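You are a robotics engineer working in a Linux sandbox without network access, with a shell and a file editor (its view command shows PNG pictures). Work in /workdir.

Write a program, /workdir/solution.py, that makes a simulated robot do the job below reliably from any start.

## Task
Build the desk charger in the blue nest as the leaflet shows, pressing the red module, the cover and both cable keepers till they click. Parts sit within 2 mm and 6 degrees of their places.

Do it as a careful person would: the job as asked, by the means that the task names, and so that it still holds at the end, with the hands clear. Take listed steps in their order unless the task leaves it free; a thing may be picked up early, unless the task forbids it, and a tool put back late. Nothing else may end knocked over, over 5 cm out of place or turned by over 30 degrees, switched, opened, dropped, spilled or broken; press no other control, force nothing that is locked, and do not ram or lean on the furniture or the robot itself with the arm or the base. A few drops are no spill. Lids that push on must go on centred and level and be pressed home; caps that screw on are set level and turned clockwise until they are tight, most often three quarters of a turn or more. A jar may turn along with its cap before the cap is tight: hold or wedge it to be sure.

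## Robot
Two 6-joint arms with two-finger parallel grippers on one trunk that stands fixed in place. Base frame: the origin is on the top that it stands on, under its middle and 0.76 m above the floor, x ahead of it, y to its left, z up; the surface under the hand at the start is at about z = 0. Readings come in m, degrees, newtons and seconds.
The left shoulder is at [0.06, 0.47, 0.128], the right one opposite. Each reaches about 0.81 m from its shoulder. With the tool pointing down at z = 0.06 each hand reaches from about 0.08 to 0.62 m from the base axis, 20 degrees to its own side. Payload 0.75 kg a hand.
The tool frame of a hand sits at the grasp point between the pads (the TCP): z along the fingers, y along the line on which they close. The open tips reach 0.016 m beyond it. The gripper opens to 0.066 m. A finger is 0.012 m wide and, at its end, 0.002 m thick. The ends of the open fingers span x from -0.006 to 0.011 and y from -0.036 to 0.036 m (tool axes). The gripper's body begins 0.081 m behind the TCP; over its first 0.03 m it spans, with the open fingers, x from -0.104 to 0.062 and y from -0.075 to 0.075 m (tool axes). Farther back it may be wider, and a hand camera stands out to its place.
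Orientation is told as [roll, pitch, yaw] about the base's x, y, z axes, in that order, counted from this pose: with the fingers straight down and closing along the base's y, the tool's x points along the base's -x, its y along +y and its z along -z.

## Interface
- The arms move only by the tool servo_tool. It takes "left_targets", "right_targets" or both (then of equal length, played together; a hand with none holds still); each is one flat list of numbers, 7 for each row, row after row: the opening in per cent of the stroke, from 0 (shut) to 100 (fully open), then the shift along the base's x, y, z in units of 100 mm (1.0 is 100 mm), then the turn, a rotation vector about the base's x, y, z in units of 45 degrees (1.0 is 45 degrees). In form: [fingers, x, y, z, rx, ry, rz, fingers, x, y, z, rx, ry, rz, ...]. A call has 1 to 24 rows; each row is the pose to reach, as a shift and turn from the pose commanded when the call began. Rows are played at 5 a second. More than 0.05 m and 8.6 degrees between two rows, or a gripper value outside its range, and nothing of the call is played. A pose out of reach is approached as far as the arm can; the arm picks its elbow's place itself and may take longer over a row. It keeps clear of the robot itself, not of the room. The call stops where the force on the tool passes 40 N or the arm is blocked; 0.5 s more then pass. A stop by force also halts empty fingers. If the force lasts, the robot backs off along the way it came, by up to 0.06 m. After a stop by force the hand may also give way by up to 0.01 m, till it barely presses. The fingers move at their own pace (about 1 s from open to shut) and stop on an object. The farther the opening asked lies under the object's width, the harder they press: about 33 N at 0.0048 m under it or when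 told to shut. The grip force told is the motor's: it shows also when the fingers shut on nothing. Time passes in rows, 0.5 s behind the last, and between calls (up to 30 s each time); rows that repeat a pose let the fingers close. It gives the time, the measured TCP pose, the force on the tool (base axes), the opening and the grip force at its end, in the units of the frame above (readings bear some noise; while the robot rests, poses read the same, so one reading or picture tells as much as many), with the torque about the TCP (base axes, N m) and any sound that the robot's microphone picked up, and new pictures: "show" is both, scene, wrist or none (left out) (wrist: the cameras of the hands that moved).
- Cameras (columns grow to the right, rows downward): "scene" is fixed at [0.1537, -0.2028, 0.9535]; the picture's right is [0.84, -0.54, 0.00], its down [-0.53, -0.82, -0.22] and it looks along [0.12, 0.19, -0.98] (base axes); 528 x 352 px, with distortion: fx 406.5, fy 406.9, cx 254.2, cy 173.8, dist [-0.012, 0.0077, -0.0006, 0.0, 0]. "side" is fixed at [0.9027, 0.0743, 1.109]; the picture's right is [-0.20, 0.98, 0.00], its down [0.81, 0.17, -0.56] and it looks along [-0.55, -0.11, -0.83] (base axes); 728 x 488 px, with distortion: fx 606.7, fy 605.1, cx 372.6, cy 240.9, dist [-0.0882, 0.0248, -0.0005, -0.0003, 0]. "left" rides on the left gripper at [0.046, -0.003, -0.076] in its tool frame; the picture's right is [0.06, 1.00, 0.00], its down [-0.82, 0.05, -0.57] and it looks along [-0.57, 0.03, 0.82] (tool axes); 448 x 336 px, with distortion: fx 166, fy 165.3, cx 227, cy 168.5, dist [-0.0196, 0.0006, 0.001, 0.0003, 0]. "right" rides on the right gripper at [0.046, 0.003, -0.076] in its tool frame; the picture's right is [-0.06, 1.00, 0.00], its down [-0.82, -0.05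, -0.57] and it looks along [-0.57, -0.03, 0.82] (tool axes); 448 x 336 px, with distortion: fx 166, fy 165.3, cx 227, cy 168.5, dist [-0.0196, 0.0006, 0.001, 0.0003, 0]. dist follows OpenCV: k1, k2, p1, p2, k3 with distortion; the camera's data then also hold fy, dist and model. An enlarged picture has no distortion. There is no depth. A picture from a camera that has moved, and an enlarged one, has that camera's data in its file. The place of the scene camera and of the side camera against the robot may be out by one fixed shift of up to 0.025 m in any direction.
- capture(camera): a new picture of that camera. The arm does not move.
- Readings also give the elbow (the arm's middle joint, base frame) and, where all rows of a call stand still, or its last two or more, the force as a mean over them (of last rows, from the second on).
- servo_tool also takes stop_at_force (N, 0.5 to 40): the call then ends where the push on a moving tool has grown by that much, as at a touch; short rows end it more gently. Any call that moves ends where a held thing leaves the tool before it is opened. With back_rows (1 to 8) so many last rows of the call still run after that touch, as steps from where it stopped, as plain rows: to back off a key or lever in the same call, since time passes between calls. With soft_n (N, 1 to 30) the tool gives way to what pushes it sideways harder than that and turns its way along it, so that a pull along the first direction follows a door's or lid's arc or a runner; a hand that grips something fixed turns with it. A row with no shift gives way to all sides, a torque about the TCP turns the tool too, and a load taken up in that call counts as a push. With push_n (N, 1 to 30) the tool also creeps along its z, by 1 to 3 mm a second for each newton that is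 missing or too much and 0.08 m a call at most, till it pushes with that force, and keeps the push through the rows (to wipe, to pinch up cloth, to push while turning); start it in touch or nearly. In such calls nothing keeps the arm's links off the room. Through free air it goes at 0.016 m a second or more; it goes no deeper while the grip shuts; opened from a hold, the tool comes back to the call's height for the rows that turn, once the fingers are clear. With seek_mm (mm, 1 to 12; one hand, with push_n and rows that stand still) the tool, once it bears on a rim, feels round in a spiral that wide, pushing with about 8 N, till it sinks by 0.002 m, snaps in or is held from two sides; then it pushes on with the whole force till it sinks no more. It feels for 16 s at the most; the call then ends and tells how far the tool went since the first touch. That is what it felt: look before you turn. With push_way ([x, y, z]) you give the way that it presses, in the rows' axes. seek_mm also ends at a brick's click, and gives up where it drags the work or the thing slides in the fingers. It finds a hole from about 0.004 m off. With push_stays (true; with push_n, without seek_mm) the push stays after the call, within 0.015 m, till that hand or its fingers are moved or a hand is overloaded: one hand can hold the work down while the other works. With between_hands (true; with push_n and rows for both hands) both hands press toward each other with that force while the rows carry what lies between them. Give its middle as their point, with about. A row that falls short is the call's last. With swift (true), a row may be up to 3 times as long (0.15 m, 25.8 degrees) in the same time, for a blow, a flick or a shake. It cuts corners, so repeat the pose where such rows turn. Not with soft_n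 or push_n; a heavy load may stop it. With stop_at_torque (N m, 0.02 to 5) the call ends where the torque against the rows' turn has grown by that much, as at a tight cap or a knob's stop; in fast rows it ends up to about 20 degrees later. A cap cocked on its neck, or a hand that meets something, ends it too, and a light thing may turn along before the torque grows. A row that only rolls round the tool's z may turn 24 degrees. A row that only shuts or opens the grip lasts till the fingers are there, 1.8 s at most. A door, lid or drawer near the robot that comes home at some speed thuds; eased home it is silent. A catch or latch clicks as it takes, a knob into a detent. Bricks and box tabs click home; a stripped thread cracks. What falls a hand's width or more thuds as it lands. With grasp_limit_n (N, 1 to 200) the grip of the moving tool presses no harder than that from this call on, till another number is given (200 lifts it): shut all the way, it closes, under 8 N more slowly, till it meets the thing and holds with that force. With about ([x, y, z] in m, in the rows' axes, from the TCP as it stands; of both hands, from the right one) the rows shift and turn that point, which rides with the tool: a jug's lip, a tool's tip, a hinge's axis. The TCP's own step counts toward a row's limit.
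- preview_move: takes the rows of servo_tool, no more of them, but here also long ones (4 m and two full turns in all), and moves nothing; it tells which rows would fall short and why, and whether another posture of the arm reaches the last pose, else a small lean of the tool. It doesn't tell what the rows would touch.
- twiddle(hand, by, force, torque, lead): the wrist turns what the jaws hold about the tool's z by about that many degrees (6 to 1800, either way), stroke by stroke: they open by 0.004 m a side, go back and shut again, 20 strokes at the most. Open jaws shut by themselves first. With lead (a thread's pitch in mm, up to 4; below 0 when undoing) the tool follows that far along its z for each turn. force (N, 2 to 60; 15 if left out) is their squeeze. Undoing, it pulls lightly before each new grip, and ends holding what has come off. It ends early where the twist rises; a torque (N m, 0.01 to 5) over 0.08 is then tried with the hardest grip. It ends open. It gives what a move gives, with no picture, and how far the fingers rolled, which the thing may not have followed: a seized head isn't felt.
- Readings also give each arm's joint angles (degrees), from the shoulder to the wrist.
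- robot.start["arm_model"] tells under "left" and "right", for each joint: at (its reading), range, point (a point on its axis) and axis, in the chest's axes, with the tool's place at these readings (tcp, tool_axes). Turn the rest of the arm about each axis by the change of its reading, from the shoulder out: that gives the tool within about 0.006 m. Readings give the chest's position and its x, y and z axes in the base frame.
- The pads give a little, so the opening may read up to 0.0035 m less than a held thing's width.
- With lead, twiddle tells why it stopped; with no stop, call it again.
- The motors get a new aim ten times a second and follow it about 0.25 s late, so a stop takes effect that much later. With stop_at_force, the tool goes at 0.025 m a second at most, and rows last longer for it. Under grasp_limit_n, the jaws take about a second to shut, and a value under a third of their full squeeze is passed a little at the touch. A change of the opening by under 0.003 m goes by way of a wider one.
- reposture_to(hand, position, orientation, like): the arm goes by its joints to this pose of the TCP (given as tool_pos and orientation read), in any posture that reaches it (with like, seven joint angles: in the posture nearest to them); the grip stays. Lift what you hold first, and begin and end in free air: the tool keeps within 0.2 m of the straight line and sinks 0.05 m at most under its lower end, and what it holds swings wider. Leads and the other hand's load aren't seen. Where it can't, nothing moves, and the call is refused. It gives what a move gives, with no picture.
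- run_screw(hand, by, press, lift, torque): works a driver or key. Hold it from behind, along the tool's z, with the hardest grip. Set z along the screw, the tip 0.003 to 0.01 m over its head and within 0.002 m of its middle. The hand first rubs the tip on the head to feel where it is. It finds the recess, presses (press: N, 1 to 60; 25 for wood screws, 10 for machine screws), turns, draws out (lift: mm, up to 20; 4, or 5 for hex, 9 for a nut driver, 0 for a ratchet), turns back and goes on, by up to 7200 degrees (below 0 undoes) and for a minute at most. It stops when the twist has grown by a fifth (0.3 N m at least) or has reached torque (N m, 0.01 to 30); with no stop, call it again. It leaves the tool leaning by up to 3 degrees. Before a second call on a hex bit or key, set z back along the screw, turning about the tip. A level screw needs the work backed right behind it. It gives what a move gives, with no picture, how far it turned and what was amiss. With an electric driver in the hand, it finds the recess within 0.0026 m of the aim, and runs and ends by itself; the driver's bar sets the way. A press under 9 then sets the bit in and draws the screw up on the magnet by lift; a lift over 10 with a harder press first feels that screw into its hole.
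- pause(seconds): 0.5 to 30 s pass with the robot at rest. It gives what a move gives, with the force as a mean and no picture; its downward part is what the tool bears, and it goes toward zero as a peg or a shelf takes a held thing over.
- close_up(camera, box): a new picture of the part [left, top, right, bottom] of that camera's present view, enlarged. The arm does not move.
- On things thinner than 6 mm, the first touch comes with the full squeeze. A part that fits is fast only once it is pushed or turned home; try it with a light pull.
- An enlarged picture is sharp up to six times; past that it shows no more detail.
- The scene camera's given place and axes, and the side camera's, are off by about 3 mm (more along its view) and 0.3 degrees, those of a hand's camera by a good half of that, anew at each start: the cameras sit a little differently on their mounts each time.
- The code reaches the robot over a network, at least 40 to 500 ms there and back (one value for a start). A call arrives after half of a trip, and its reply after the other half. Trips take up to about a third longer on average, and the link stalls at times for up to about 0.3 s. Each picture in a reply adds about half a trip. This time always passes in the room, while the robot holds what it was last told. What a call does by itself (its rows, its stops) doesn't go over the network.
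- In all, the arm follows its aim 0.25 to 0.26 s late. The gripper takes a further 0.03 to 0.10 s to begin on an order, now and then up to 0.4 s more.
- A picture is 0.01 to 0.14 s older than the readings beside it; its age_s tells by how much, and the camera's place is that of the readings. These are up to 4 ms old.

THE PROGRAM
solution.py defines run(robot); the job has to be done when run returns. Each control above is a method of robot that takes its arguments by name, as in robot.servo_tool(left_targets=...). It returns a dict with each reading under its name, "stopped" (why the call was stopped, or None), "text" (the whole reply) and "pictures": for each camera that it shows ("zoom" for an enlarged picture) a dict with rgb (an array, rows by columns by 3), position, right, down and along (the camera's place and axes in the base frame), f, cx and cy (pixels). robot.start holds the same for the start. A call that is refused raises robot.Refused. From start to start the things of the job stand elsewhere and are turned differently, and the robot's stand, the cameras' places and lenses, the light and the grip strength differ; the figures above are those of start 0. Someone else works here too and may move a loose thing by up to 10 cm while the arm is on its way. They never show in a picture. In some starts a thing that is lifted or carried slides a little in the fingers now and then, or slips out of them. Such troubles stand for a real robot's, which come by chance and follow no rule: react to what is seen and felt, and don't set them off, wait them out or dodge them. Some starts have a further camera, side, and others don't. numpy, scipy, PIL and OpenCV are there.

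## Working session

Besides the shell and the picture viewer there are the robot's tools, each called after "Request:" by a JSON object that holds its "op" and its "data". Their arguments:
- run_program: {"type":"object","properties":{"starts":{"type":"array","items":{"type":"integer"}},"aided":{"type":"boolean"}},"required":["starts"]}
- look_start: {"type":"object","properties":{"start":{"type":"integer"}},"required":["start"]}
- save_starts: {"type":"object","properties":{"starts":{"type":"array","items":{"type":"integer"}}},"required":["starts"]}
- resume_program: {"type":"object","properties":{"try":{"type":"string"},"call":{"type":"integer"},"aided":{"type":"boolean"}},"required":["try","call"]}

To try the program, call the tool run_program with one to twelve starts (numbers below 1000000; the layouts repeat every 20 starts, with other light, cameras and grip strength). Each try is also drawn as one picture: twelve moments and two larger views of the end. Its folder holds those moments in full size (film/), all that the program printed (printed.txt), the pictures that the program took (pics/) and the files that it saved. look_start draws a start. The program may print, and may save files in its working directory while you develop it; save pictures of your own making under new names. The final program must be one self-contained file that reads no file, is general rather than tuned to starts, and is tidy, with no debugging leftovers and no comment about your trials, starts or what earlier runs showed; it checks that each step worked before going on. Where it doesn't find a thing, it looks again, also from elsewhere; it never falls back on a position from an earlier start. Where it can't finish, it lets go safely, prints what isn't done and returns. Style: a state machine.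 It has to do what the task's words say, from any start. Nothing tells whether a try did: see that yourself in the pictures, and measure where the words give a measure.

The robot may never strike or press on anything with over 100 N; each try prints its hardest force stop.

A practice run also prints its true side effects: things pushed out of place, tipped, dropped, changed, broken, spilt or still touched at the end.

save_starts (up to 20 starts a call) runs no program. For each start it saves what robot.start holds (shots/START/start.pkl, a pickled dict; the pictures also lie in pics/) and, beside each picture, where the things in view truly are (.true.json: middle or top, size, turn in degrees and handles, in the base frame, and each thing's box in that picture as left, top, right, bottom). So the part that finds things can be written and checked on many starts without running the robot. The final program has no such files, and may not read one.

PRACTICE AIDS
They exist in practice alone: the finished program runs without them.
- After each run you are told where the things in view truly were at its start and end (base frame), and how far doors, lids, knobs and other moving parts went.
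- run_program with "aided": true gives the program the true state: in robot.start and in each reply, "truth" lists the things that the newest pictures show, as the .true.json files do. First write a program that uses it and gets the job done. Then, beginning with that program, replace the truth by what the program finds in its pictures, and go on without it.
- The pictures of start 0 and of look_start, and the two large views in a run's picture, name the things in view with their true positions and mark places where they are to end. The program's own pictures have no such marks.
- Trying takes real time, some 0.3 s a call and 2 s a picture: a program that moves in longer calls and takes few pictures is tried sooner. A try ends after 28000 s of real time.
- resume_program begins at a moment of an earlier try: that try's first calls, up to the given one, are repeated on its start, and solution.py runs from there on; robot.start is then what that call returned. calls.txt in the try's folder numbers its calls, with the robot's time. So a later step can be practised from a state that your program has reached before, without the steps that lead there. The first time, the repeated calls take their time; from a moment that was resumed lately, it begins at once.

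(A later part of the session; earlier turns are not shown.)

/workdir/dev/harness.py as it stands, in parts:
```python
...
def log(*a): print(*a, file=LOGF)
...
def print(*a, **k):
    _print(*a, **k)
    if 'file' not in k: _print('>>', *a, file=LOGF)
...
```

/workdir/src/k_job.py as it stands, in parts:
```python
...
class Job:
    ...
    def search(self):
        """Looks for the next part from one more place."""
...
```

```bash
cd /workdir; cat src/f_arm.py src/g_belief.py
```

```text
# ---------------------------------------------------------------- the arms

TIP = np.array([2.9, 0.0, 16.0])  # the middle between the fingertips, in the tool frame
PAD = TIP - 4 * Z  # the point about which a held part swivels


class Trouble(Exception):
    """Something did not go as planned."""


class Link:
    """The robot's controls, and a count of the clicks that it has heard."""

    def __init__(self, robot):
        self.robot, self.start, self.clicks = robot, robot.start, 0

    def __call__(self, control, **arguments):
        try:
            reply = getattr(self.robot, control)(**arguments)
        except self.robot.Refused as refusal:
            raise Trouble(f'the robot refused a call ({refusal})') from refusal
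        self.clicks += any(sound in str(reply.get('heard')) for sound in ('snap', 'click'))
        return reply


class Arm:
    """One arm: its kinematics, what is known of its errors, and its moves.

    The joints are the heading, the upper arm's lean, the elbow's bend, and the wrist's roll,
    pitch and roll. Goals are true poses of the tool.
    """

    UPPER, FORE, HAND, STROKE = 305.94, 300.0, 199.7, 66.0
    LOW, HIGH = np.array([-155, -84, 19, -120, 15, -167]), np.array([155, 77, 158, 120, 120, 167])
    # The error of the readings: a fixed part for each joint, two sags, and a part that changes with posture.
    SPREAD = np.array([1.1, 0.8, 0.6, 3.0, 1.2, 3.0, 0.3, 0.3, 0.03, 0.04, 0.05, 0.1, 0.1, 0.12])
    PASSING = slice(8, 14)
    STIFFNESS = np.array([0.75, 4.6, 3.9, 0.4, 1.0, 0.2])  # N m per degree

    def __init__(self, robot, side):
        self.robot, self.side, self.sign = robot, side, 1 if side == 'right' else -1
        self.shoulder = np.array([60.0, -470.0 * self.sign, 128.1])
        self.error, self.slot, self.calibrated = np.zeros(14), None, False
        self.droop, self.friction = np.zeros(6), np.array([0.27, 0.7, 0.3, 0.1, 0.22, 0.27])
        self.take(robot.start)
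        self.command, self.adrift, self.opening, self.noted = self.reading, True, self.STROKE, self.joints
        picture = robot.start['pictures'][side]
        self.mount = inv(self.reading) @ camera_pose(picture)
        self.camera = Camera(side, picture, self.mount, self)

    def forward(self, q):
        q = np.moveaxis(np.asarray(q, float), -1, 0)
        waist = spin(Z, q[0])
        upper, fore = waist @ spin(Y, q[1]), waist @ spin(Y, q[1] + q[2])
        R = fore @ spin(Z, q[3]) @ spin(Y, q[4]) @ spin(Z, q[5])
        return pose(R, self.shoulder + upper[..., 2] * self.UPPER + fore[..., 2] * self.FORE + R[..., 2] * self.HAND)

    def inverse(self, T):
        x, y, z = np.moveaxis(T[..., :3, 3] - T[..., :3, 2] * self.HAND - self.shoulder, -1, 0)
        bend = np.arccos(np.clip((x * x + y * y + z * z - self.UPPER ** 2 - self.FORE ** 2) / (2 * self.UPPER * self.FORE), -1, 1))
        lean = np.arctan2(np.hypot(x, y), z) - np.arctan2(self.FORE * np.sin(bend), self.UPPER + self.FORE * np.cos(bend))
        heading, lean, bend = np.degrees([np.arctan2(y, x), lean, bend])
        M = np.swapaxes(spin(Z, heading) @ spin(Y, lean + bend), -1, -2) @ T[..., :3, :3]
        wrist = np.arctan2(M[..., 1, 2], M[..., 0, 2]), np.arccos(np.clip(M[..., 2, 2], -1, 1)), np.arctan2(M[..., 2, 1], -M[..., 2, 0])
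        return np.stack([heading, lean, bend, *np.degrees(wrist)], -1)

    @staticmethod
    def loads(q):
        """How hard the arm's weight pulls on the shoulder and on the elbow, about 1 at full stretch."""
        upper, fore = np.sin(np.radians(q[..., 1])), np.sin(np.radians(q[..., 1] + q[..., 2]))
        return 0.65 * upper + 0.45 * fore, fore

    def terms(self, q):
        """The matrix that turns the error's parts into errors of the joints."""
        B = np.zeros(q.shape + (14,))
        B[..., :6] = B[..., self.PASSING] = np.eye(6)
        B[..., 1, 6], B[..., 2, 7] = self.loads(q)
        return B

    def true_pose(self, q):
        return self.forward(q + self.terms(q) @ self.error)

    @property
    def pose(self):
        return self.true_pose(self.joints)

    def aim(self, T):
        """The joint readings at which the tool truly has this pose."""
        q = self.inverse(T)
        return q - self.terms(q) @ self.error

    def fingers(self):
        return [Thing(FINGERS[s], shift(0, s * self.width / 2, 0), self) for s in SIDES]

    def slope(self):
        """How the tool's pose depends on the error's parts."""
        q = self.joints + self.terms(self.joints) @ self.error
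        here = self.forward(q)
        return np.array([gap(T, here) for T in self.forward(q + 0.01 * np.eye(6))]).T * 100 @ self.terms(q)

    def correct(self, step):
        self.error = self.error + step

    def strain(self, T):
        """A cost for coming near the joints' limits, or near the pole with the forearm; infinite if too near."""
        q, span = self.aim(T), (T[..., :3, 3] - T[..., :3, 2] * self.HAND - self.shoulder)[..., :2]
        share = np.clip(-span @ self.shoulder[:2] / (span * span).sum(-1), 0, 1)
        pole = np.linalg.norm(self.shoulder[:2] + share[..., None] * span, axis=-1, keepdims=True)
        room = np.concatenate([np.minimum(q - self.LOW, self.HIGH - q), pole - 50], -1)
        cost = (np.clip(1 - room / (10, 10, 22, 50, 12, 14, 35), 0, 1) ** 2).sum(-1)
        return np.where((room > 0).all(-1), cost, np.inf)

    def take(self, reply):
        def value(name):
            return np.array(reply[f'{self.side}_{name}'], float)

        self.note(pose(Rotation.from_euler('xyz', value('orientation'), degrees=True).as_matrix() @ DOWN, value('tool_pos') * 1000))
        self.width, self.posture = float(value('grip_width')) * 1000, value('joint angles')

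    def note(self, reading):
        self.reading, self.joints = reading, self.inverse(reading)

    def offset(self, q):
        """By how much the command has to exceed the joint readings for the arm to stay there."""
        shoulder, elbow = self.loads(q)
        return self.droop + np.multiply.outer(shoulder, (0, -1.3, 0, 0, 0, 0)) + np.multiply.outer(elbow, (0, 0, -0.6, 0, 0, 0))

    def play(self, commands, **options):
        """Runs through commanded poses. Returns why it was stopped, or None."""
        for first in range(0, len(commands), 20):
            chunk = commands[first:first + 20]
            rows = [np.r_[100 * self.opening / self.STROKE, gap(T, self.command) / (100, 100, 100, 45, 45, 45)] for T in chunk]
            reply = self.robot('servo_tool', **{f'{self.side}_targets': np.ravel(rows).tolist()}, **options)
            self.take(reply)
            self.command = chunk[-1]
            if reply['stopped']:
                self.command, self.adrift = self.reading, True
                return reply['stopped']
        return None

    def levers(self):
        """The levers, in m, by which the joints push the fingertips down."""
        heights = (self.forward(self.joints + np.vstack([np.zeros(6), np.eye(6)])) @ np.r_[TIP, 1])[:, 2]
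        return np.degrees(heights[0] - heights[1:]) / 1000

    def follow(self, way, free=True, force=0):
        """Moves through joint readings, leading each joint by its friction, and learns from where it ends.

        free: nothing is to be touched. force: how hard the tool bears down meanwhile.
        """
        way = np.array(way)
        sense = np.clip(np.diff(way, axis=0, prepend=[self.joints]) / 0.02, -1, 1)
        if force:
            sense[:, 1] = 1
        leading = way + sense * self.friction
        aims = np.vstack([leading, leading[-1], way[-1]]) + self.offset(np.vstack([way, way[-1], way[-1]]))
        aims += force * self.levers() / self.STIFFNESS
        commands, last = [], self.inverse(self.command)
        for q in aims:
            for count in itertools.count(1):
                poses = self.forward(np.linspace(last, q, count + 1))
                if all(np.linalg.norm(A[:3, 3] - B[:3, 3]) < 42 and angle(A @ inv(B)) < 8 for A, B in zip(poses, poses[1:])):
                    break
            commands += list(poses[1:])
            last = q
        if self.play(commands) and free:
            raise Trouble(f'the {self.side} hand was stopped on its way')
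        miss, height = way[-1] - self.joints, self.pose[2, 3]
        self.adrift |= free and np.abs(miss).max() > 1.5
        if free and not self.adrift and (height > 60 or height < self.true_pose(way[-1])[2, 3] + 4):
            miss = np.clip(miss, -0.5, 0.5)
            self.droop += 0.25 * miss
            self.friction = np.clip(self.friction + 0.08 * miss * sense[-1], 0.03, 1.2)

    def glide(self, goal, stride=8.0, free=True):
        """Moves the tool along a straight line, stride mm in each row."""
        start = self.pose
        step = gap(goal, start)
        count = int(max(np.linalg.norm(step[:3]) / stride, np.linalg.norm(step[3:]) / 5)) + 1
        self.follow(self.aim(np.array([nudged(start, step * k / count) for k in range(1, count + 1)])), free)

    def settle(self, goal, tolerance, tries=4):
        """Nudges the tool till it is within the tolerances along the base's axes."""
        for _ in range(tries):
            if (np.abs(gap(goal, self.pose)[:3]) < tolerance).all():
                return
            self.glide(goal)

    def bear_down(self, force):
        """Pushes straight down; the arm has to be in touch, or nearly."""
        levers = self.levers()
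        lead = force * levers / self.STIFFNESS + self.friction * np.clip(levers / 0.05, -1, 1)
        aims = np.linspace(self.inverse(self.command), self.joints + self.offset(self.joints) + lead, 5)[1:]
        return self.play(list(self.forward(aims)) + [self.forward(aims[-1])])

    def relax(self):
        """Stays where it is, without pushing."""
        self.follow([self.joints], free=False)

    def grip(self, opening, **options):
        self.opening = float(np.clip(opening, 0, self.STROKE))
        self.play([self.command] * 3, **options)

    def anchor(self):
        """Makes the commanded pose a known one again; the hand has to be in free air."""
        T = self.forward(self.joints + self.offset(self.joints))
        orientation = Rotation.from_matrix(T[:3, :3] @ DOWN).as_euler('xyz', degrees=True)
        self.take(self.robot('reposture_to', hand=self.side, position=(T[:3, 3] / 1000).tolist(),
                             orientation=orientation.tolist(), like=self.posture.tolist()))
        self.command, self.adrift = T, False

    def folded(self, heading):
        """The joints with the hand drawn in, this far round from straight ahead towards the other arm."""
        R = rot(Z * heading * self.sign)
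        return self.inverse(pose(R @ DOWN, R @ (200, 0, 0) + self.shoulder * (1, 1, 0) + (0, 0, 200)))


# ---------------------------------------------------------------- what is believed about the room

class Thing:
    """A part, a fixture or a camera. Its local pose is in the base frame, or in its holder's tool frame."""

    def __init__(self, kind, local, holder=None):
        self.kind, self.local, self.holder, self.slot = kind, local, holder, None

    @property
    def pose(self):
        return self.holder.pose @ self.local if self.holder else self.local

    @property
    def middle(self):
        return apply(self.pose, self.kind.model.middle)

    def correct(self, step):
        self.local = nudged(self.local, step)


class Camera(Thing):
    def __init__(self, name, picture, local, holder=None):
        super().__init__(None, local, holder)
        self.name, self.f, self.centre = name, picture['f'], np.array([picture['cx'], picture['cy']])
        self.shape, self.gain = np.array(picture['rgb'].shape[1::-1]), np.ones(3, np.float32)

    def close_up(self, robot, point, field):
        """An enlarged picture of a field that wide, in mm, round a point."""
        local = apply(inv(self.pose), point)
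        size = self.shape * np.clip(field / local[2] * self.f / self.shape[1], 1 / 6, 1)
        corner = np.clip(local[:2] / local[2] * self.f + self.centre - size / 2, 0, self.shape - size)
        return self.enlarged(robot, corner, size)

    def enlarged(self, robot, corner, size):
        picture = robot('close_up', camera=self.name, box=np.r_[corner, corner + size].tolist())['pictures']['zoom']
        return dict(picture, rgb=picture['rgb'] * self.gain)

    def panorama(self, robot, area, resolution):
        """A view of a level area as if the camera looked straight down, joined from enlarged pictures."""
        local = apply(inv(self.pose), area)
        pixels = (local[:, :2] / local[:, 2:] * self.f + self.centre).astype(np.float32)
        low, high = np.maximum(pixels.min(0), 0), np.minimum(pixels.max(0), self.shape)
        size = self.shape / (resolution * local[:, 2].mean() / self.f)
        counts = np.ceil((high - low - 6) / (size - 6)).astype(int)
        tiles = []
        for corner in itertools.product(*(np.linspace(a, b, n) for a, b, n in zip(low, high - size, counts))):
            frame = outline(*np.c_[corner, corner + size]).astype(np.float32)
            if cv2.intersectConvexConvex(frame, cv2.convexHull(pixels))[0] > 100:
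                tiles.append(self.enlarged(robot, np.array(corner), size))
        return top_view(tiles, self, area, resolution)


def top_view(tiles, source, area, resolution):
    """Joins pictures from one camera; rows of the result run along y and columns along x."""
    def lens(picture):
        return np.array([[picture['f'], 0, picture['cx']], [0, picture['f'], picture['cy']], [0, 0, 1]])

    camera = pose(np.c_[Y, X, -Z], source.pose[:3, 3])
    cy, cx, _ = (camera[:3, 3] - area.min(0)) * resolution
    top = dict(f=camera[2, 3] * resolution, cx=cx, cy=cy)
    total = np.zeros((*(np.ptp(area[:, :2], axis=0) * resolution).astype(int), 4), np.float32)
    for tile in tiles:
        fade = np.outer(*(np.minimum(np.arange(n), np.arange(n)[::-1]) for n in tile['rgb'].shape[:2])).astype(np.float32)
        warp = lens(top) @ (inv(camera) @ source.pose)[:3, :3] @ np.linalg.inv(lens(tile))
        total += cv2.warpPerspective(np.dstack([tile['rgb'] * fade[..., None], fade]), warp, total.shape[1::-1])
    return View(dict(top, rgb=total[..., :3] / (total[..., 3:] + 1e-6)), camera, source)


WORLD = Thing(None, np.eye(4))


class Belief:
    """A Kalman filter over the arms' errors and the poses of the cameras and things."""

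    def __init__(self):
        self.members, self.P = [], np.zeros((0, 0))

    def admit(self, member, spread):
        """Takes in an arm or thing, or forgets what was known of it, with these standard deviations."""
        if member.slot is None:
            member.slot = slice(len(self.P), len(self.P) + len(spread))
            self.members.append(member)
            self.P = np.pad(self.P, (0, len(spread)))
        self.P[member.slot], self.P[:, member.slot] = 0, 0
        self.P[member.slot, member.slot] = np.diag(np.square(spread))

    def slope(self, thing, point):
        """How the thing's motion at a point, in the base's axes, depends on the state."""
        J = np.zeros((6, len(self.P)))
        tool = thing.holder.pose if thing.holder else np.eye(4)
        if thing.slot:
            J[:, thing.slot] = lever(point - (tool @ thing.local)[:3, 3]) @ both(tool)
        if thing.holder:
            J[:, thing.holder.slot] = lever(point - tool[:3, 3]) @ thing.holder.slope()
        return J

    def doubt(self, thing, other, slack=(0,) * 6):
        """The covariance of the thing's pose against the other's, in the base's axes, if it may have moved by the slack."""
        point = thing.pose[:3, 3]
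        H = self.slope(thing, point) - self.slope(other, point)
        axes = lever(point - thing.middle) @ both(thing.holder.pose if thing.holder else np.eye(4))
        return H @ self.P @ H.T + axes @ np.diag(np.square(slack)) @ axes.T

    def relate(self, thing, other, T, info):
        """Takes in that the thing has pose T if the other is where it is believed to be."""
        start = other.pose
        relative, moved = inv(start) @ T, np.zeros(len(self.P))
        for _ in range(3):
            now, frame = thing.pose, other.pose
            axes = both(start @ inv(frame))
            H = axes @ (self.slope(thing, now[:3, 3]) - self.slope(other, now[:3, 3]))
            gain = self.P @ H.T @ np.linalg.solve(np.eye(6) + info @ H @ self.P @ H.T, info)
            step = gain @ (axes @ gap(frame @ relative, now) + H @ moved) - moved
            for member in self.members:
                member.correct(step[member.slot])
            moved += step
            if np.abs(step).max() < 0.3:
                break
        self.P -= gain @ H @ self.P
        self.P = (self.P + self.P.T) / 2

    def assume(self, thing, other, T, spread):
        """As relate, with a standard deviation for each of the other's axes."""
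        axes = both(other.pose)
        self.relate(thing, other, T, axes @ np.diag(1 / np.square(spread)) @ axes.T)

    def loosen(self, things, spread, centre=None):
        """Allows that the things have moved together by about that much, by default round the first one's middle."""
        G = np.zeros((len(self.P), 6))
        if centre is None:
            centre = apply(things[0].local, things[0].kind.model.middle)
        for thing in things:
            G[thing.slot] = lever(thing.local[:3, 3] - centre) * spread
        self.P += G @ G.T

    def age(self, arm):
        """Lets the part of the arm's error that changes with posture fade as the arm moves."""
        kept = np.exp(-np.linalg.norm(arm.joints - arm.noted) / 60)
        rows = np.arange(len(self.P))[arm.slot][arm.PASSING]
        arm.error[arm.PASSING] *= kept
        self.P[rows] *= kept
        self.P[:, rows] *= kept
        self.P[rows, rows] += (1 - kept ** 2) * arm.SPREAD[arm.PASSING] ** 2
        arm.noted = arm.joints

    def hand(self, thing, holder):
        """Passes a thing to an arm, or with None to the room."""
        self.age(holder or thing.holder)
        T = thing.pose
        before = self.slope(thing, T[:3, 3])
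        thing.holder, thing.local = holder, inv(holder.pose) @ T if holder else T
        after = self.slope(thing, T[:3, 3])
        own = after[:, thing.slot].copy()
        after[:, thing.slot] = 0
        A = np.eye(len(self.P))
        A[thing.slot] = np.linalg.solve(own, before - after)
        self.P = A @ self.P @ A.T

    def sight(self, view, camera, thing, slack=(0,) * 6):
        """Finds a thing in a view near where it is believed to be, or within the slack of that.

        Returns its pose, the share of its edges found and the information in them.
        """
        model, T = thing.kind.model, thing.pose
        scale = view.f / view.project(thing.middle)[1]
        doubt = self.doubt(thing, camera, slack) + np.diag([0.01, 0.01, 0.01, 0.02, 0.02, 0.02])
        ray, centred = unit(thing.middle - view.camera[:3, 3]), lever(thing.middle - T[:3, 3])
        across = (np.eye(3) - np.outer(ray, ray)) @ centred[:3]
        blur = scale * np.sqrt(np.trace(across @ doubt @ across.T) / 2 + np.trace(doubt[3:, 3:]) * (0.004 * model.size) ** 2)
        prior, fine = (T, np.linalg.inv(6 * doubt)), (2.5, 1.6, 1.0)
        if blur > 0.2 * scale * model.size:
            T = Matcher(view, 110 / (scale * model.size)).best(model, T, 3 * blur)[1]
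        widths = [w for w in (14, 9, 6, 4) if w < min(1.3 * blur, 0.04 * scale * model.size)] + list(fine)
        found = [fit(model, T, [view], widths, prior)]
        if blur > 2.5:
            found += [fit(model, anneal(model, prior[0], view, doubt, seed), [view], fine, prior) for seed in range(1 + 2 * (blur > 6))]
        return max(found, key=lambda result: result[1] - 0.004 * gap(result[0], prior[0]) @ (6 * prior[1]) @ gap(result[0], prior[0]))

    def surprise(self, thing, other, T, info, slack=(0,) * 6):
        """How far a measured pose is from the believed one, in standard deviations."""
        miss = gap(T, thing.pose)
        return float(np.sqrt(abs(miss @ np.linalg.solve(np.eye(6) + info @ self.doubt(thing, other, slack), info @ miss))))


def tempered(info, model, T, eye):
    """The information of a fit, less what is lost because the model is not exact."""
    middle = apply(T, model.middle)
    ray = middle - eye
    floor = np.zeros((6, 6))
    floor[:3, :3] = (0.1 ** 2 + (0.0005 * np.linalg.norm(ray)) ** 2) * np.eye(3) + np.outer(ray, ray) * (0.25 / model.size) ** 2
    floor[3:, 3:] = (np.eye(3) - 0.7 * np.outer(unit(ray), unit(ray))) * (30 / model.size) ** 2
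    floor = lever(T[:3, 3] - middle) @ floor @ lever(T[:3, 3] - middle).T
    return np.linalg.solve(np.eye(6) + info @ floor, info)
```

```bash
cd /workdir; cat src/c_parts.py; cat dev/harness.py dev/mk.py dev/rep.py dev/t_scan.py dev/t_plan2.py
```

```text
# ---------------------------------------------------------------- the things of the job

SIDES = (-1, 1)
NEST_FLOOR, TRAY_TOP = 16.0, 12.0


def nest_solids():
    pocket = outline(56.6, 29.5, 4.9)
    return [box(80, 45, (0, 12.3), 'steel', fillet=0.4), box(68.45, 39.35, (12.3, 21), 'navy', 4.1, fillet=0.4),
            loft([(pocket, NEST_FLOOR), (pocket, 21)], None), loft([(pocket, 17.6), (outline(58.2, 31.2, 4.9), 21)], None)]


def tray_solids():
    return [box(175, 100, (0, TRAY_TOP), 'steel', 8, fillet=0.5)]


def housing_solids():
    solids = [box(56, 29, (0, 20), 'white', 4.65, fillet=0.5), box(53.1, 26.1, (6.3, 20), None, 2.3),
              box(39.3, 26.1, (3.2, 6.3), None), box((-56, -53.1), 11.05, (6.3, 20), None)]
    for s in SIDES:
        solids += [box((53.1, 56), (4.55 * s, 21.55 * s), (6.3, 20), None), box(34.85, (15.85 * s, 22.25 * s), (3.2, 6.3), 'white')]
    return solids + [lathe(31.1 * s, -18, [(1.95, 6.3), (1.95, 10.9), (0.55, 14.8)], 'white', 12) for s in SIDES]


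def board_solids():
    holes = [(-31, -18, 2.4), (31, -18, 2.4), (27, 4, 2.4), (-1, -10, 1.45), (-1, 10, 1.45)]
    chips = [(-16, 18, 3, 1.5, 'black'), (21, -12, 2, 2, 'black'), (-18, -18, 2.5, 2, 'black'),
             (12, 18, 0.85, 1.5, 'gold'), (29, -9, 0.8, 1.5, 'gold'), (-10, -18, 0.8, 1.5, 'gold')]
    solids = [box(36, 23, (0, 1.6), 'green', 2.1)]
    solids += [box((x - a, x + a), (y - a, y + a), (0, 1.6), None) for x, y, a in holes]
    solids += [box((x - a, x + a), (y - b, y + b), (1.6, 2.2), colour) for x, y, a, b, colour in chips]
    solids += [box((-28.9, -13.1), (5.4 * s, 10.9 * s), (1.6, 20.85), 'yellow', fillet=1) for s in SIDES]
    solids += [box((-31.85, -10.15), 5.4, (1.6, 21.25), 'black'), box((9.5, 16.5), 11.95, (1.6, 6.55), 'black'),
               box((11.62, 14.38), 9.55, (1.6, 6.55), None)]
    for x in (-31, 22, 31):
        solids += [lathe(x, 18, [(3.3, 1.6), (3.3, 12.5)], 'black', 16, fillet=0.5),
                   lathe(x, 18, [(2.9, 12.2), (2.9, 12.5)], 'metal', 16, paint=True)]
    return solids


def guide_solids():
    return [lathe(0, 0, [(6, 3.9), (6, 26)], 'mint', 24, fillet=0.4), lathe(0, 0, [(0.65, 0), (1.85, 2.7), (1.85, 3.9)], 'mint pin', 12),
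            lathe(0, 0, [(2.5, 26), (2.5, 27.6), (0.85, 32)], 'mint tip', 12)]


def cooler_solids():
    fins = [box((1.35 * s, 5 * s), (y - 0.73, y + 0.73), (4, 26), 'metal') for s in SIDES for y in np.linspace(-14.27, 14.27, 7)]
    return [box(1.35, 15, (4, 26), 'metal')] + fins + [lathe(0, 10 * s, [(0.2, 0), (1, 2.3), (1, 4)], 'metal pin', 10) for s in SIDES]


def module_solids():
    return [box(2.95, 13, (18.1, 22), 'red', fillet=0.4), box(0.8, 13, (4.5, 18.1), 'red'), box(0.8, 9.1, (0, 4.5), 'gold')] + [
        box((0.8 * s, 2.7 * s), 8, (4.7, 16.8), 'black') for s in SIDES]


def block_solids(colour, half):
    return [box((-9.05, 3.92), half, (0, 21), colour, fillet=0.3), box((3.92, 7.7), half - 2.37, (0, 21), colour),
            box((7.7, 9.05), half, (0, 21), colour, fillet=0.3)] + [
        box((-8.2, -4.47), (3.17 * s, 4.95 * s), (20.7, 21), 'brass pad', paint=True) for s in SIDES]


def cover_solids():
    solids = [box(56, 29, (2.6, 18), 'white', 4.9, fillet=0.6), box(53.6, 26.6, (0, 16), None, 2.7), box(40, 25.8, (0, 16), 'white'),
              box((-56, -53.6), 10.9, (0, 11), None), box((23.7, 30.4), (0.65, 7.35), (16, 18), None)]
    solids += [box((53.6, 56), (4.6 * s, 21.4 * s), (0, 11), None) for s in SIDES]
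    return solids + [box((x - 2.7, x + 2.7), 5.25, (16, 18), None) for x in (-32, -8)]


def keeper_solids():
    return [box(7, 13, (2.95, 16), 'grey', 3.05, fillet=0.3), box(2.25, 4.9, (0, 2.95), 'grey peg', fillet=0.4),
            box(7, 0.96, (12, 16), None), loft([(circle(0, 12, 2.5, 14), x) for x in (-7, 7)], None, axis=0)]


def finger_solids(s):
    return [loft([(outline((-2.2, 7.9), (0.1 * s, 1.7 * s)), 16), (outline((-21.3, 17.9), (5.4 * s, 24.7 * s)), -36)], 'black')]


class Kind:
    """What is known about one sort of thing, in its own frame; z is up when it is fitted.

    rests: its axes that may point up when it lies loose.
    stands: those on which it may be put down on the way.
    turns: how many times it looks the same in a full turn about z.
    faces: for each axis along which the fingers may close, where the two faces are and
        their flat patches (u0, u1, v0, v1) in the two other axes, and a cost if they are risky.
    anchors: the points that the fingers may aim at, the best first.
    waist: the height about which it looks much the same when turned over.
    contrast: how well its edges show where the light is poor.
    """

    def __init__(self, solids, spacing, cell, rests=(Z,), stands=(Z,), turns=1, faces=None, anchors=(), waist=None, contrast=1.0):
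        self.solids, self.spacing, self.cell = solids, spacing, cell
        self.rests, self.stands, self.faces, self.anchors, self.contrast = rests, stands, faces, anchors, contrast
        self.twins = np.array([turn(Z, 360 * k / turns) for k in range(turns)])
        self.flips = [] if waist is None else [shift(0, 0, 2 * waist) @ turn(axis, 180) for axis in (X, Y)[:1 + (turns == 1)]]

    def model(self):
        return Model(self.solids, self.spacing, self.cell)

    def resting(self, R, place, floor):
        """The pose that has this rotation, its middle over the place and its lowest point on the floor."""
        middle = R @ self.model.middle
        return pose(R, (place[0] - middle[0], place[1] - middle[1], floor - (self.model.hull @ R[2]).min()))


def block_kind(colour, half):
    sides = (Z, X, -X, Y, -Y, -Z)
    return Kind(block_solids(colour, half), 1.0, 0.4, sides, sides, anchors=[(0, 0, 10.5)], waist=10.5,
                faces={0: (-9.05, 9.05, [(-half, half, 0, 21)]), 1: (-half, half, [(-9, 4, 0, 21), (7.7, 9, 0, 21)]),
                       2: (0, 21, [(-9, 9, -half, half)])})


NEST = Kind(nest_solids(), 2.5, 0.7, turns=2)
TRAY = Kind(tray_solids(), 3.0, 2.0, turns=2)
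FINGERS = {s: Kind(finger_solids(s), 1.2, 0.7) for s in SIDES}
HOUSING = Kind(housing_solids(), 2.0, 0.6, faces={1: (-29, 29, [(-50, 50, 0, 20)])},
               anchors=[(x, 0, 10) for x in (0, -20, 20, -38, 38)])
BOARD = Kind(board_solids(), 1.5, 0.5, anchors=[(-21, 0, 11)],
             faces={0: (-31.85, -10.15, [(-5.4, 5.4, 2, 21)]), 1: (-10.9, 10.9, [(-28.5, -13.5, 2, 20.5)])})
GUIDE = Kind(guide_solids(), 1.0, 0.4, (Z, X), (X,), 24, {1: (-6, 6, [(-4, 4, 4, 26)])}, [(0, 0, 17)], 15, 0.55)
COOLER = Kind(cooler_solids(), 1.2, 0.3, (X, Z, Y, -Z), (X, Y, -Z), 2,
              {0: (-5, 5, [(-15, 15, 4, 26)]), 1: (-15, 15, [(-5, 5, 4, 26)]), 2: (4, 26, [(-5, 5, -8, 8)])}, [(0, 0, 15)], 15)
MODULE = Kind(module_solids(), 1.0, 0.3, (X, Z, -Z), (X,), 2,
              {1: (-13, 13, [(-3, 3, 18, 22), (-1, 1, 4.5, 18)]), 2: (0, 22, [(-0.8, 0.8, -9, 9)], 4)}, [(0, 0, 15), (0, 0, 18)])
INLET, ORANGE_PORT, BLUE_PORT = block_kind('black', 13), block_kind('orange', 10.5), block_kind('blue', 10.5)
COVER = Kind(cover_solids(), 2.0, 0.6, faces={1: (-29, 29, [(-50, 50, 3, 18)])}, anchors=[(0, 0, 10)])
KEEPER = Kind(keeper_solids(), 1.0, 0.4, (Z, X, Y, -Z), (Z, X, Y, -Z), 2,
              {0: (-7, 7, [(-10, 10, 3, 16)]), 1: (-13, 13, [(-4.5, 4.5, 3, 16)])}, [(0, 0, 9.5)], 9.5)
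SHELLS = (HOUSING, COVER)

# The leaflet's steps. seat is the part's pose in its base and sink how far it goes down after it
# first meets the base. press is the spot, in its own frame, that is pushed till it clicks, and
# proud how high over its seat it may stand before that.
Step = collections.namedtuple('Step', 'name kind base seat sink press proud', defaults=[None, 0.0])
STEPS = [
    Step('lower housing', HOUSING, 'nest', shift(0, 0, NEST_FLOOR), 4.6),
    Step('main board', BOARD, 'lower housing', shift(0, 0, 6.7), 8.3),
    Step('light guide', GUIDE, 'main board', shift(27, 4, -2.3), 3.9),
    Step('cooling block', COOLER, 'main board', shift(-1, 0, -2.4), 4),
    Step('red module', MODULE, 'main board', shift(13, 0, 2), 4.5, (0, 0, 22), 4.0),
    Step('mains inlet', INLET, 'lower housing', shift(-48.6, 0, 6.8) @ turn(Z, 180), 13.2),
    Step('orange port block', ORANGE_PORT, 'lower housing', shift(48.6, -13.1, 6.8), 13.2),
    Step('blue port block', BLUE_PORT, 'lower housing', shift(48.6, 13.1, 6.8), 13.2),
    Step('top cover', COVER, 'lower housing', shift(0, 0, 17.8), 6.6, (5, 0, 18), 4.0),
    Step('first cable keeper', KEEPER, 'top cover', shift(-8, 0, 15.05), 2.95, (0, 0, 16), 2.4),
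    Step('second cable keeper', KEEPER, 'top cover', shift(-32, 0, 15.05), 2.95, (0, 0, 16), 2.4),
]


# ================= development harness (not part of the final program)
import pickle, os, sys, time, io, json, traceback
from PIL import Image
np.set_printoptions(precision=2, suppress=True, linewidth=200)

LOGF = open('log.txt', 'w', buffering=1)
def log(*a): print(*a, file=LOGF)
_print = print
def print(*a, **k):
    _print(*a, **k)
    if 'file' not in k: _print('>>', *a, file=LOGF)
KINDS = {k: v for k, v in globals().items() if isinstance(v, Kind)}; KINDS.update(FP=FINGERS[1], FM=FINGERS[-1])
KNAME = {id(v): k for k, v in KINDS.items()}
def nm(t): return KNAME.get(id(t.kind), 'cam')
class Counted:
    def __init__(s, r): s.r, s.n, s.start, s.Refused, s.truth, s.pics, s.clock = r, 0, r.start, r.Refused, {}, 0, 0; s.see(r.start)
    def see(s, rep):
        s.clock = rep.get('clock', s.clock); s.last = rep
        names = {t['name'] for t in rep.get('truth', [])}
        for n in names: s.truth[n] = [t for t in rep['truth'] if t['name'] == n]
    def __getattr__(s, k):
        f = getattr(s.r, k)
        def g(**kw):
            rep = f(**kw); s.n += 1; s.see(rep)
            if rep.get('stopped'): log('   STOPPED', s.n, rep['stopped'])
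            snd = {k: v for k, v in rep.items() if 'sound' in k or 'hear' in k}
            if snd: log('   SOUND', s.n, snd)
            return rep
        return g
def overlay(view, thing, T, ok):
    if not hasattr(view, 'im'): return
    c = Contour(view, thing.kind.model, T, 1500)
    if len(c.index) > 5:
        c.lay(T); c.search(4)
        for p, v in zip(c.pixels, c.support()):
            x, y = int(round(p[0])), int(round(p[1]))
            if 0 <= x < view.im.shape[1] and 0 <= y < view.im.shape[0]: view.im[y, x] = ((0, 255, 255) if v > 0.35 else (255, 0, 255)) if ok else (255, 0, 0)
    Image.fromarray(view.im).save(view.name + 'o.png')
def wrap(cls, name):
    def deco(f):
        old = getattr(cls, name)
        def new(*a, **k): return f(old, *a, **k)
        new.__name__ = name
        setattr(cls, name, new)
    return deco
os.makedirs('v', exist_ok=True)
@wrap(Camera, 'close_up')
def _(old, cam, *a):
    p = old(cam, *a); ROBOT.pic = p; return p
@wrap(Bench, 'picture')
def _(old, b, point, field):
    v = old(b, point, field); v.name = 'v/%04d' % ROBOT.n; v.im = np.clip(ROBOT.pic['rgb'], 0, 255).astype(np.uint8); Image.fromarray(v.im).save(v.name + '.png')
    with open(v.name + '.pkl', 'wb') as f:
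        pickle.dump(dict(f=v.f, centre=v.centre, camera=v.camera, tool=b.arm.pose, width=b.arm.width, side=b.arm.side, q=b.arm.joints,
                         things=[(nm(t), t.pose, bool(t.holder), t in b.fitted.values()) for t in [b.tray, b.nest] + b.parts], truth=ROBOT.last.get('truth')), f)
    return v
SEEN = []
@wrap(Belief, 'sight')
def _(old, *a, **k):
    r = old(*a, **k); SEEN.append(r); return r
@wrap(Belief, 'surprise')
def _(old, *a):
    r = old(*a); Belief.last = r; return r
@wrap(Bench, 'track')
def _(old, b, view, thing, *a, **k):
    SEEN.clear(); Belief.last = -1
    before = thing.pose
    ok = old(b, view, thing, *a, **k)
    T = max(SEEN, key=lambda r: r[1])[0]
    log('   track', getattr(view, 'name', 'v/top')[2:], nm(thing), 'OK' if ok else 'NO', 'sup', np.array([r[1] for r in SEEN]), 'inn', gap(T, before), 'z %.1f' % Belief.last)
    overlay(view, thing, T, ok)
    return ok
@wrap(Bench, 'adopt')
def _(old, b, thing, views, seen):
    old(b, thing, views, seen); T = thing.pose; overlay(views[-1], thing, seen[-1].T, True)
    log('   adopt', views[-1].name[2:], nm(thing), thing.middle, 'yaw %.1f tilt %.1f' % (yaw_of(T), tilt_of(T)), 'sup', np.array([s.support for s in seen]), 'z', np.array([apply(s.T, thing.kind.model.middle)[2] for s in seen]))
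@wrap(Arm, 'take')
def _(old, arm, reply):
    old(arm, reply); arm.force = np.array(reply[arm.side + '_ft_force'], float)
@wrap(Arm, 'anchor')
def _(old, arm):
    T = arm.reading; old(arm); log('   anchor', ROBOT.n, arm.side, gap(arm.reading, T))
@wrap(Arm, 'follow')
def _(old, arm, way, free=True, *a, **k):
    q0 = arm.joints; r = old(arm, way, free, *a, **k)
    log('     mv', ROBOT.n, arm.side[0], 'free' if free else 'cont', 'to', arm.pose[:3, 3], 'miss', gap(arm.pose, arm.true_pose(np.array(way[-1])))[:3], 'F', arm.force, 'w %.1f' % arm.width)
    if not r: MOVES.write(json.dumps([arm.side, list(q0), list(way[-1]), list(arm.joints), list(arm.inverse(arm.command)), list(arm.friction), len(way), free, list(arm.force), list(ROBOT.last[arm.side + '_ft_torque'])]) + '\n')
    return r
MOVES = open('moves.txt', 'w', buffering=1)
Job_misfit = Job.misfit
@wrap(Job, 'misfit')
def _(old, job, *a):
    r = old(job, *a); log('   misfit', r); return r
@wrap(Job, 'choose')
def _(old, job):
    r = old(job); p = job.plan
    if r.__name__ != 'pick': return r
    log('   plan %.2f' % p.cost, p.arm.side, 'w', p.width, 'final' if p.final else 'stage', 'lean %.0f/%.0f' % (180 - tilt_of(job.part.pose @ p.grip), 180 - tilt_of(p.goal @ p.grip)), 'tip', apply(p.grip, TIP), 'goal', p.goal[:3, 3])
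    return r
@wrap(Camera, 'panorama')
def _(old, cam, *a):
    v = old(cam, *a); ROBOT.pano = 'v/%04d' % ROBOT.n; Image.fromarray(np.clip(v.picture['rgb'], 0, 255).astype(np.uint8)).save(ROBOT.pano + 'p.jpg', quality=92); return v
@wrap(Bench, 'enter')
def _(old, b, part, T, cam):
    old(b, part, T, cam); log('   enter', nm(part), part.middle.round(0), 'yaw %.0f tilt %.0f' % (yaw_of(T), tilt_of(T)))
@wrap(Bench, 'lose')
def _(old, b, part):
    old(b, part); log('   lose', nm(part), part.middle.round(0))
@wrap(Bench, 'find_nest')
def _(old, b, *a):
    T = b.nest.pose; old(b, *a); log('   nest', b.nest.middle, 'moved', gap(b.nest.pose, T))
@wrap(Arm, 'bear_down')
def _(old, arm, f):
    r = old(arm, f); log('   bear', f, arm.pose[:3, 3], 'F', arm.force); return r
def run(robot):
    global ROBOT
    ROBOT = Counted(robot)
    t0 = time.time()
    def spy(name):
        old = getattr(Job, name)
        def new(job):
            log('STATE', ROBOT.n, job.step.name, name, 't=%.0f real=%.0f' % (ROBOT.clock, time.time() - t0))
            if len(job.bench.fitted) >= CONFIG.get('until', 99) or time.time() - t0 > CONFIG.get('limit', 3000): return None
            return old(job)
        new.__name__ = name
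        setattr(Job, name, new)
    for name in STATES: spy(name)
    for k in sorted(map(int, str(CONFIG.get('skip', '')).replace('_', ' ').split()), reverse=True): del STEPS[k]
    job = Job(ROBOT)
    try: job.run()
    except Exception as e: log(traceback.format_exc()); print('CRASH', repr(e)[:150])
    print('END done', len(job.bench.fitted), 'calls', ROBOT.n, 't=%.0f real=%.0f cpu=%.0f' % (ROBOT.clock, time.time() - t0, time.process_time()))
STATES = 'survey find choose pick carry put_down align insert press check accept recover review finish give_up search inspect'.split()
# usage: mk.py [final] | key=value ...
import sys,glob,json
code=''.join(open(f).read() for f in sorted(glob.glob('/workdir/src/*.py')))
if sys.argv[1:]!=['final']:
    cfg={}
    for a in sys.argv[1:]:
        k,v=a.split('='); cfg[k]=int(v) if v.lstrip('-').isdigit() else v
    if 'resume' in cfg: cfg['resume']=glob.glob('/workdir/runs/'+cfg['resume'])[0]; print(cfg['resume'])
    code+='\nCONFIG = %r\n'%cfg+open('/workdir/dev/harness.py').read()
    if 'extra' in cfg: code+=open('/workdir/dev/'+cfg['extra']).read()
compile(code,'solution.py','exec'); open('/workdir/solution.py','w').write(code)
# offline replay helpers
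import sys,re
sys.path.insert(0,'/workdir/dev')
from lab import *
exec(src())
np.set_printoptions(precision=2,suppress=True,linewidth=170)
KINDS={k:v for k,v in list(globals().items()) if isinstance(v,Kind)}
TRUE={'HOUSING':'lower housing','BOARD':'main board','GUIDE':'light guide','COOLER':'cooling block','MODULE':'control module','INLET':'mains inlet','ORANGE_PORT':'orange port block','BLUE_PORT':'blue port block','COVER':'top cover','KEEPER':'cable keeper','NEST':'assembly nest'}
def load(run,n):
    f='/workdir/runs/%s/v/%04d'%(run,n); d=pickle.load(open(f+'.pkl','rb'))
    v=View(dict(rgb=np.array(Image.open(f+'.png').convert('RGB')).astype(np.float32),f=d['f'],cx=d['centre'][0],cy=d['centre'][1]),d['camera']); v.d=d; v.name=run[4:]+':%d'%n
    return v
def block(v,skip,fingers=True):
    d=v.d
    v.blockers=[(FINGERS[s].model,d['tool']@shift(0,s*d['width']/2,0)) for s in SIDES]*fingers
    v.blockers+=[(KINDS[n].model,T) for k,(n,T,*_) in enumerate(d['things']) if k!=skip and np.linalg.norm(T[:3,3]-d['things'][skip][1][:3,3])<(KINDS[n].model.size/2+70)]
def room_of(d,skip):
    th=[Thing(KINDS[n],T) for k,(n,T,h,_) in enumerate(d['things']) if k!=skip and not h]
    return Room(th[0],th[1:],np.zeros(Room.SHAPE,np.float32))
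def truth_of(v,name,near):
    c=[t for t in v.d['truth'] or [] if t['name']==TRUE[name]]
    return min(c,key=lambda t:np.linalg.norm(np.array(t['centre'])*1000-near)) if c else None
def drawn(v,model,T,text=''):
    im=np.clip(v.picture['rgb'],0,255).astype(np.uint8).copy(); c=Contour(v,model,T,1500)
    if len(c.index)>5:
        c.lay(T); c.search(4)
        for p,s in zip(c.pixels,c.support()):
            x,y=int(round(p[0])),int(round(p[1]))
            if 0<=x<im.shape[1] and 0<=y<im.shape[0]: im[y,x]=(0,255,255) if s>0.35 else (255,0,255)
    cv2.putText(im,v.name+' '+text,(3,12),0,0.42,(255,255,0)); return im
def locates(pat):
    for d in sorted(glob.glob('/workdir/runs/'+pat)):
        run=os.path.basename(d); first=None
        if not os.path.exists(d+'/log.txt'): continue
        for line in open(d+'/log.txt'):
            w=line.split()
            if line.startswith('STATE'): first=int(w[1]) if 'find' in w else None
            elif w[:1]==['track'] and first is not None and w[1].isdigit(): first=int(w[1])
            elif w[:1]==['adopt'] and first is not None:
                ns=[n for n in range(first+1,int(w[1])+1) if os.path.exists(d+'/v/%04d.pkl'%n)]
                mid=np.array([float(x) for x in re.search(r'\[(.*?)\]',line).group(1).split()])
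                yield run,w[2],ns,mid
class FR:
    start=pickle.load(open('/workdir/shots/0/start.pkl','rb'))
def tiles_of(run,last):
    """the overhead tiles of the panorama that ended with call `last`"""
    d='/workdir/runs/'+run+'/pics/'; out=[]
    ns=sorted(int(os.path.basename(f).split('_')[0]) for f in glob.glob(d+'*_zoom.json'))
    groups=[]
    for n in ns:
        e=json.load(open(d+'%03d_zoom.json'%n))
        if e['position'][2]>0.7:
            e['n']=n
            if groups and groups[-1][-1]['n']==n-1 and groups[-1][-1]['position']==e['position']: groups[-1].append(e)
            else: groups.append([e])
    g=min(groups,key=lambda g:abs(g[-1]['n']-last))
    for e in g: e['rgb']=np.array(Image.open(d+'%03d_zoom.png'%e['n']).convert('RGB')).astype(np.float32)
    return g
def bench_of(run,last=0):
    g=tiles_of(run,last); cam=Camera('scene',g[0],camera_pose(g[0]))
    b=Bench(FR); b.overheads=[cam]; b.belief.admit(cam,spread(15,.3))
    for a in b.arms: a.note(a.forward(a.folded(150)))
    return b,top_view(g,cam,WORK_AREA,1.5)
NM={id(v):k for k,v in KINDS.items()}
exec(open('/workdir/dev/t_pano.py').read())
old=recognise; LOG=[]
def recognise(view,kind,place,*a):
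    r=old(view,kind,place,*a); LOG.extend((kind,place,x) for x in r[:1]); return r
ALL=[]
for s in map(int,sys.argv[1:]):
    b,v,e=bench_for(s); t0=time.time(); LOG.clear()
    b.find_fixtures(v); v=b.balance(v); b.scan(v); out=[]
    off=b.nest.middle-np.array(e['truth']['assembly nest'][0]['centre'])*1000; off[2]=0
    for p in b.parts:
        k=p.kind; t=min(e['truth'][NM[k]],key=lambda t:np.linalg.norm(np.array(t['centre'])*1000-p.middle+off))
        d=np.linalg.norm(np.array(t['centre'])*1000-p.middle+off); per=360/len(k.twins)
        dy=(yaw_of(p.pose)-t['yaw']+180*(k is INLET)+per/2)%per-per/2; dt=tilt_of(p.pose)-t['tilt']
        if d>4.5 or abs(dt)>12 or (t['tilt']<45 and abs(dy)>12): out.append('%s d%.0f y%.0f t%.0f/%.0f'%(NM[k][:9],d,dy,tilt_of(p.pose),t['tilt']))
    for k,pl,r in LOG:
        if k is not TRAY: ALL.append((NM[k],min(np.linalg.norm((np.array(t['centre'])*1000-pl+off)[:2]) for t in e['truth'][NM[k]])<14,r.score,r.support,r.colour))
    print(s,'%.0fs n%d'%(time.time()-t0,len(LOG)),'MISSING' if b.missing else '',[NM[p.kind] for p in b.missing] or '','; '.join(out),flush=True)
pickle.dump(ALL,open('/tmp/all%s.pkl'%sys.argv[1],'wb'))
exec(open('/workdir/dev/rep.py').read())
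A=[Arm(FR,s) for s in ('left','right')]
def layout(n):
    out,cl=pickle.load(open('/workdir/dev/lay%d.pkl'%n,'rb')); th=[]
    for name,T,t in out:
        k=KINDS[name]; mid=apply(T,k.model.middle)
        if t['tilt']<3 and tilt_of(T)>3:
            if tilt_of(T)>135: T=T@k.flips[0]
            T=pose(aligning(T[:3,2],Z)@T[:3,:3]); T=shift(*(mid-apply(T,k.model.middle)))@T
        th.append(Thing(k,T))
    return th,cl.astype(np.float32)
def chain(th,cl,part,seats):
    out=[]; T=part.pose
    for _ in range(5):
        room=Room(th[0],[t for t in th[1:] if t is not part],cl)
        for low in range(4):
            p=plan_transfer(A,part.kind,T,seats,room)
            if p: break
            room.lower(1.2)
        if p is None: out.append('NONE'); break
        out.append('%.1f%s%d/%d'%(p.cost,p.arm.side[0],180-tilt_of(T@p.grip),180-tilt_of(p.goal@p.grip))+('z%d'%apply(p.grip,TIP)[2] if part.kind is MODULE else '')); T=p.goal
        if p.final: break
    return '>'.join(out)
if __name__=='__main__':
  which=sys.argv[1].split(',')
  for n in map(int,sys.argv[2:]):
    for twin in (0,1):
        th,cl=layout(n); base={'nest':th[1].pose@NEST.twins[twin]}; left=th[2:]; row=[]
        for st in STEPS:
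            part=next(t for t in left if t.kind is st.kind); left.remove(part); seat=base[st.base]@st.seat
            if NM[id(st.kind)] in which or which==['all']: row.append(NM[id(st.kind)][:3]+' '+chain(th,cl,part,[seat]))
            part.local=base[st.name]=seat
        print(n,'nest %d,%d yaw %d'%(*th[1].middle[:2],yaw_of(base['nest'])),' | '.join(row),flush=True)
```

```bash
cd /workdir; cp -r src bak/src_h; cat dev/ed.py; cat dev/lg.sh; python3 - <<'E'
import glob,re,collections
import numpy as np
S=collections.defaultdict(list)
for f in sorted(glob.glob('runs/02[5-9]_*/log.txt')):
    st=None
    for l in open(f):
        w=l.split()
        if l.startswith('STATE'): st=w[-3]
        elif w[:1]==['track'] and w[2]=='GUIDE':
            sup=[float(x) for x in re.search(r'sup \[(.*?)\]',l).group(1).split()]
            S[st].append(max(sup))
for k,v in S.items(): print(k,len(v),np.percentile(v,[0,5,10,25,50]).round(2))
E
```

```text
def edit(p,*pairs):
    s=open(p).read()
    for a,b in pairs:
        assert s.count(a)==1,(p,a,s.count(a)); s=s.replace(a,b)
    open(p,'w').write(s)
def between(p,a,b,new):
    s=open(p).read(); i=s.index(a); j=s.index(b,i) if b else len(s); open(p,'w').write(s[:i]+new+s[j:])
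#!/bin/bash
# lg.sh run from_call lines
awk -v n=$2 '/^STATE/ && $2>=n {c=1} c' /workdir/runs/$1/log.txt | grep -v "^left\|^right\|^chest" | sed -E 's/ +/ /g; s/\[ /[/g; s/ \]/]/g' | cut -c1-${4:-130} | head -${3:-40}
pick 89 [0.23 0.39 0.46 0.51 0.58]
align 91 [0.21 0.26 0.28 0.35 0.41]
insert 56 [0.19 0.26 0.28 0.32 0.42]
check 82 [0.5  0.54 0.56 0.58 0.61]
inspect 78 [0.02 0.05 0.1  0.5  0.6 ]
put_down 3 [0.44 0.44 0.45 0.46 0.49]
```

```bash
cd /workdir; python3 - <<'E'
import glob,re,collections
for f in sorted(glob.glob('runs/02[5-9]_*/log.txt')):
    st=None;o=[]
    for l in open(f):
        w=l.split()
        if l.startswith('STATE'): st=w[-3]
        elif w[:1]==['track'] and w[2]=='GUIDE' and st=='inspect':
            sup=[float(x) for x in re.search(r'sup \[(.*?)\]',l).group(1).split()]
            if max(sup)<0.45: o.append((w[1],w[3],max(sup)))
    if o: print(f,o)
E
```

```text
runs/027_start204/log.txt [('0295', 'NO', 0.05), ('0297', 'NO', 0.18), ('0300', 'NO', 0.06), ('0413', 'NO', 0.04), ('0415', 'NO', 0.11), ('0418', 'NO', 0.07)]
runs/028_start239/log.txt [('0358', 'NO', 0.14), ('0361', 'NO', 0.05), ('0363', 'NO', 0.06)]
runs/029_start245/log.txt [('0338', 'OK', 0.17), ('0440', 'NO', 0.18), ('0443', 'NO', 0.02), ('0446', 'NO', 0.02)]
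```

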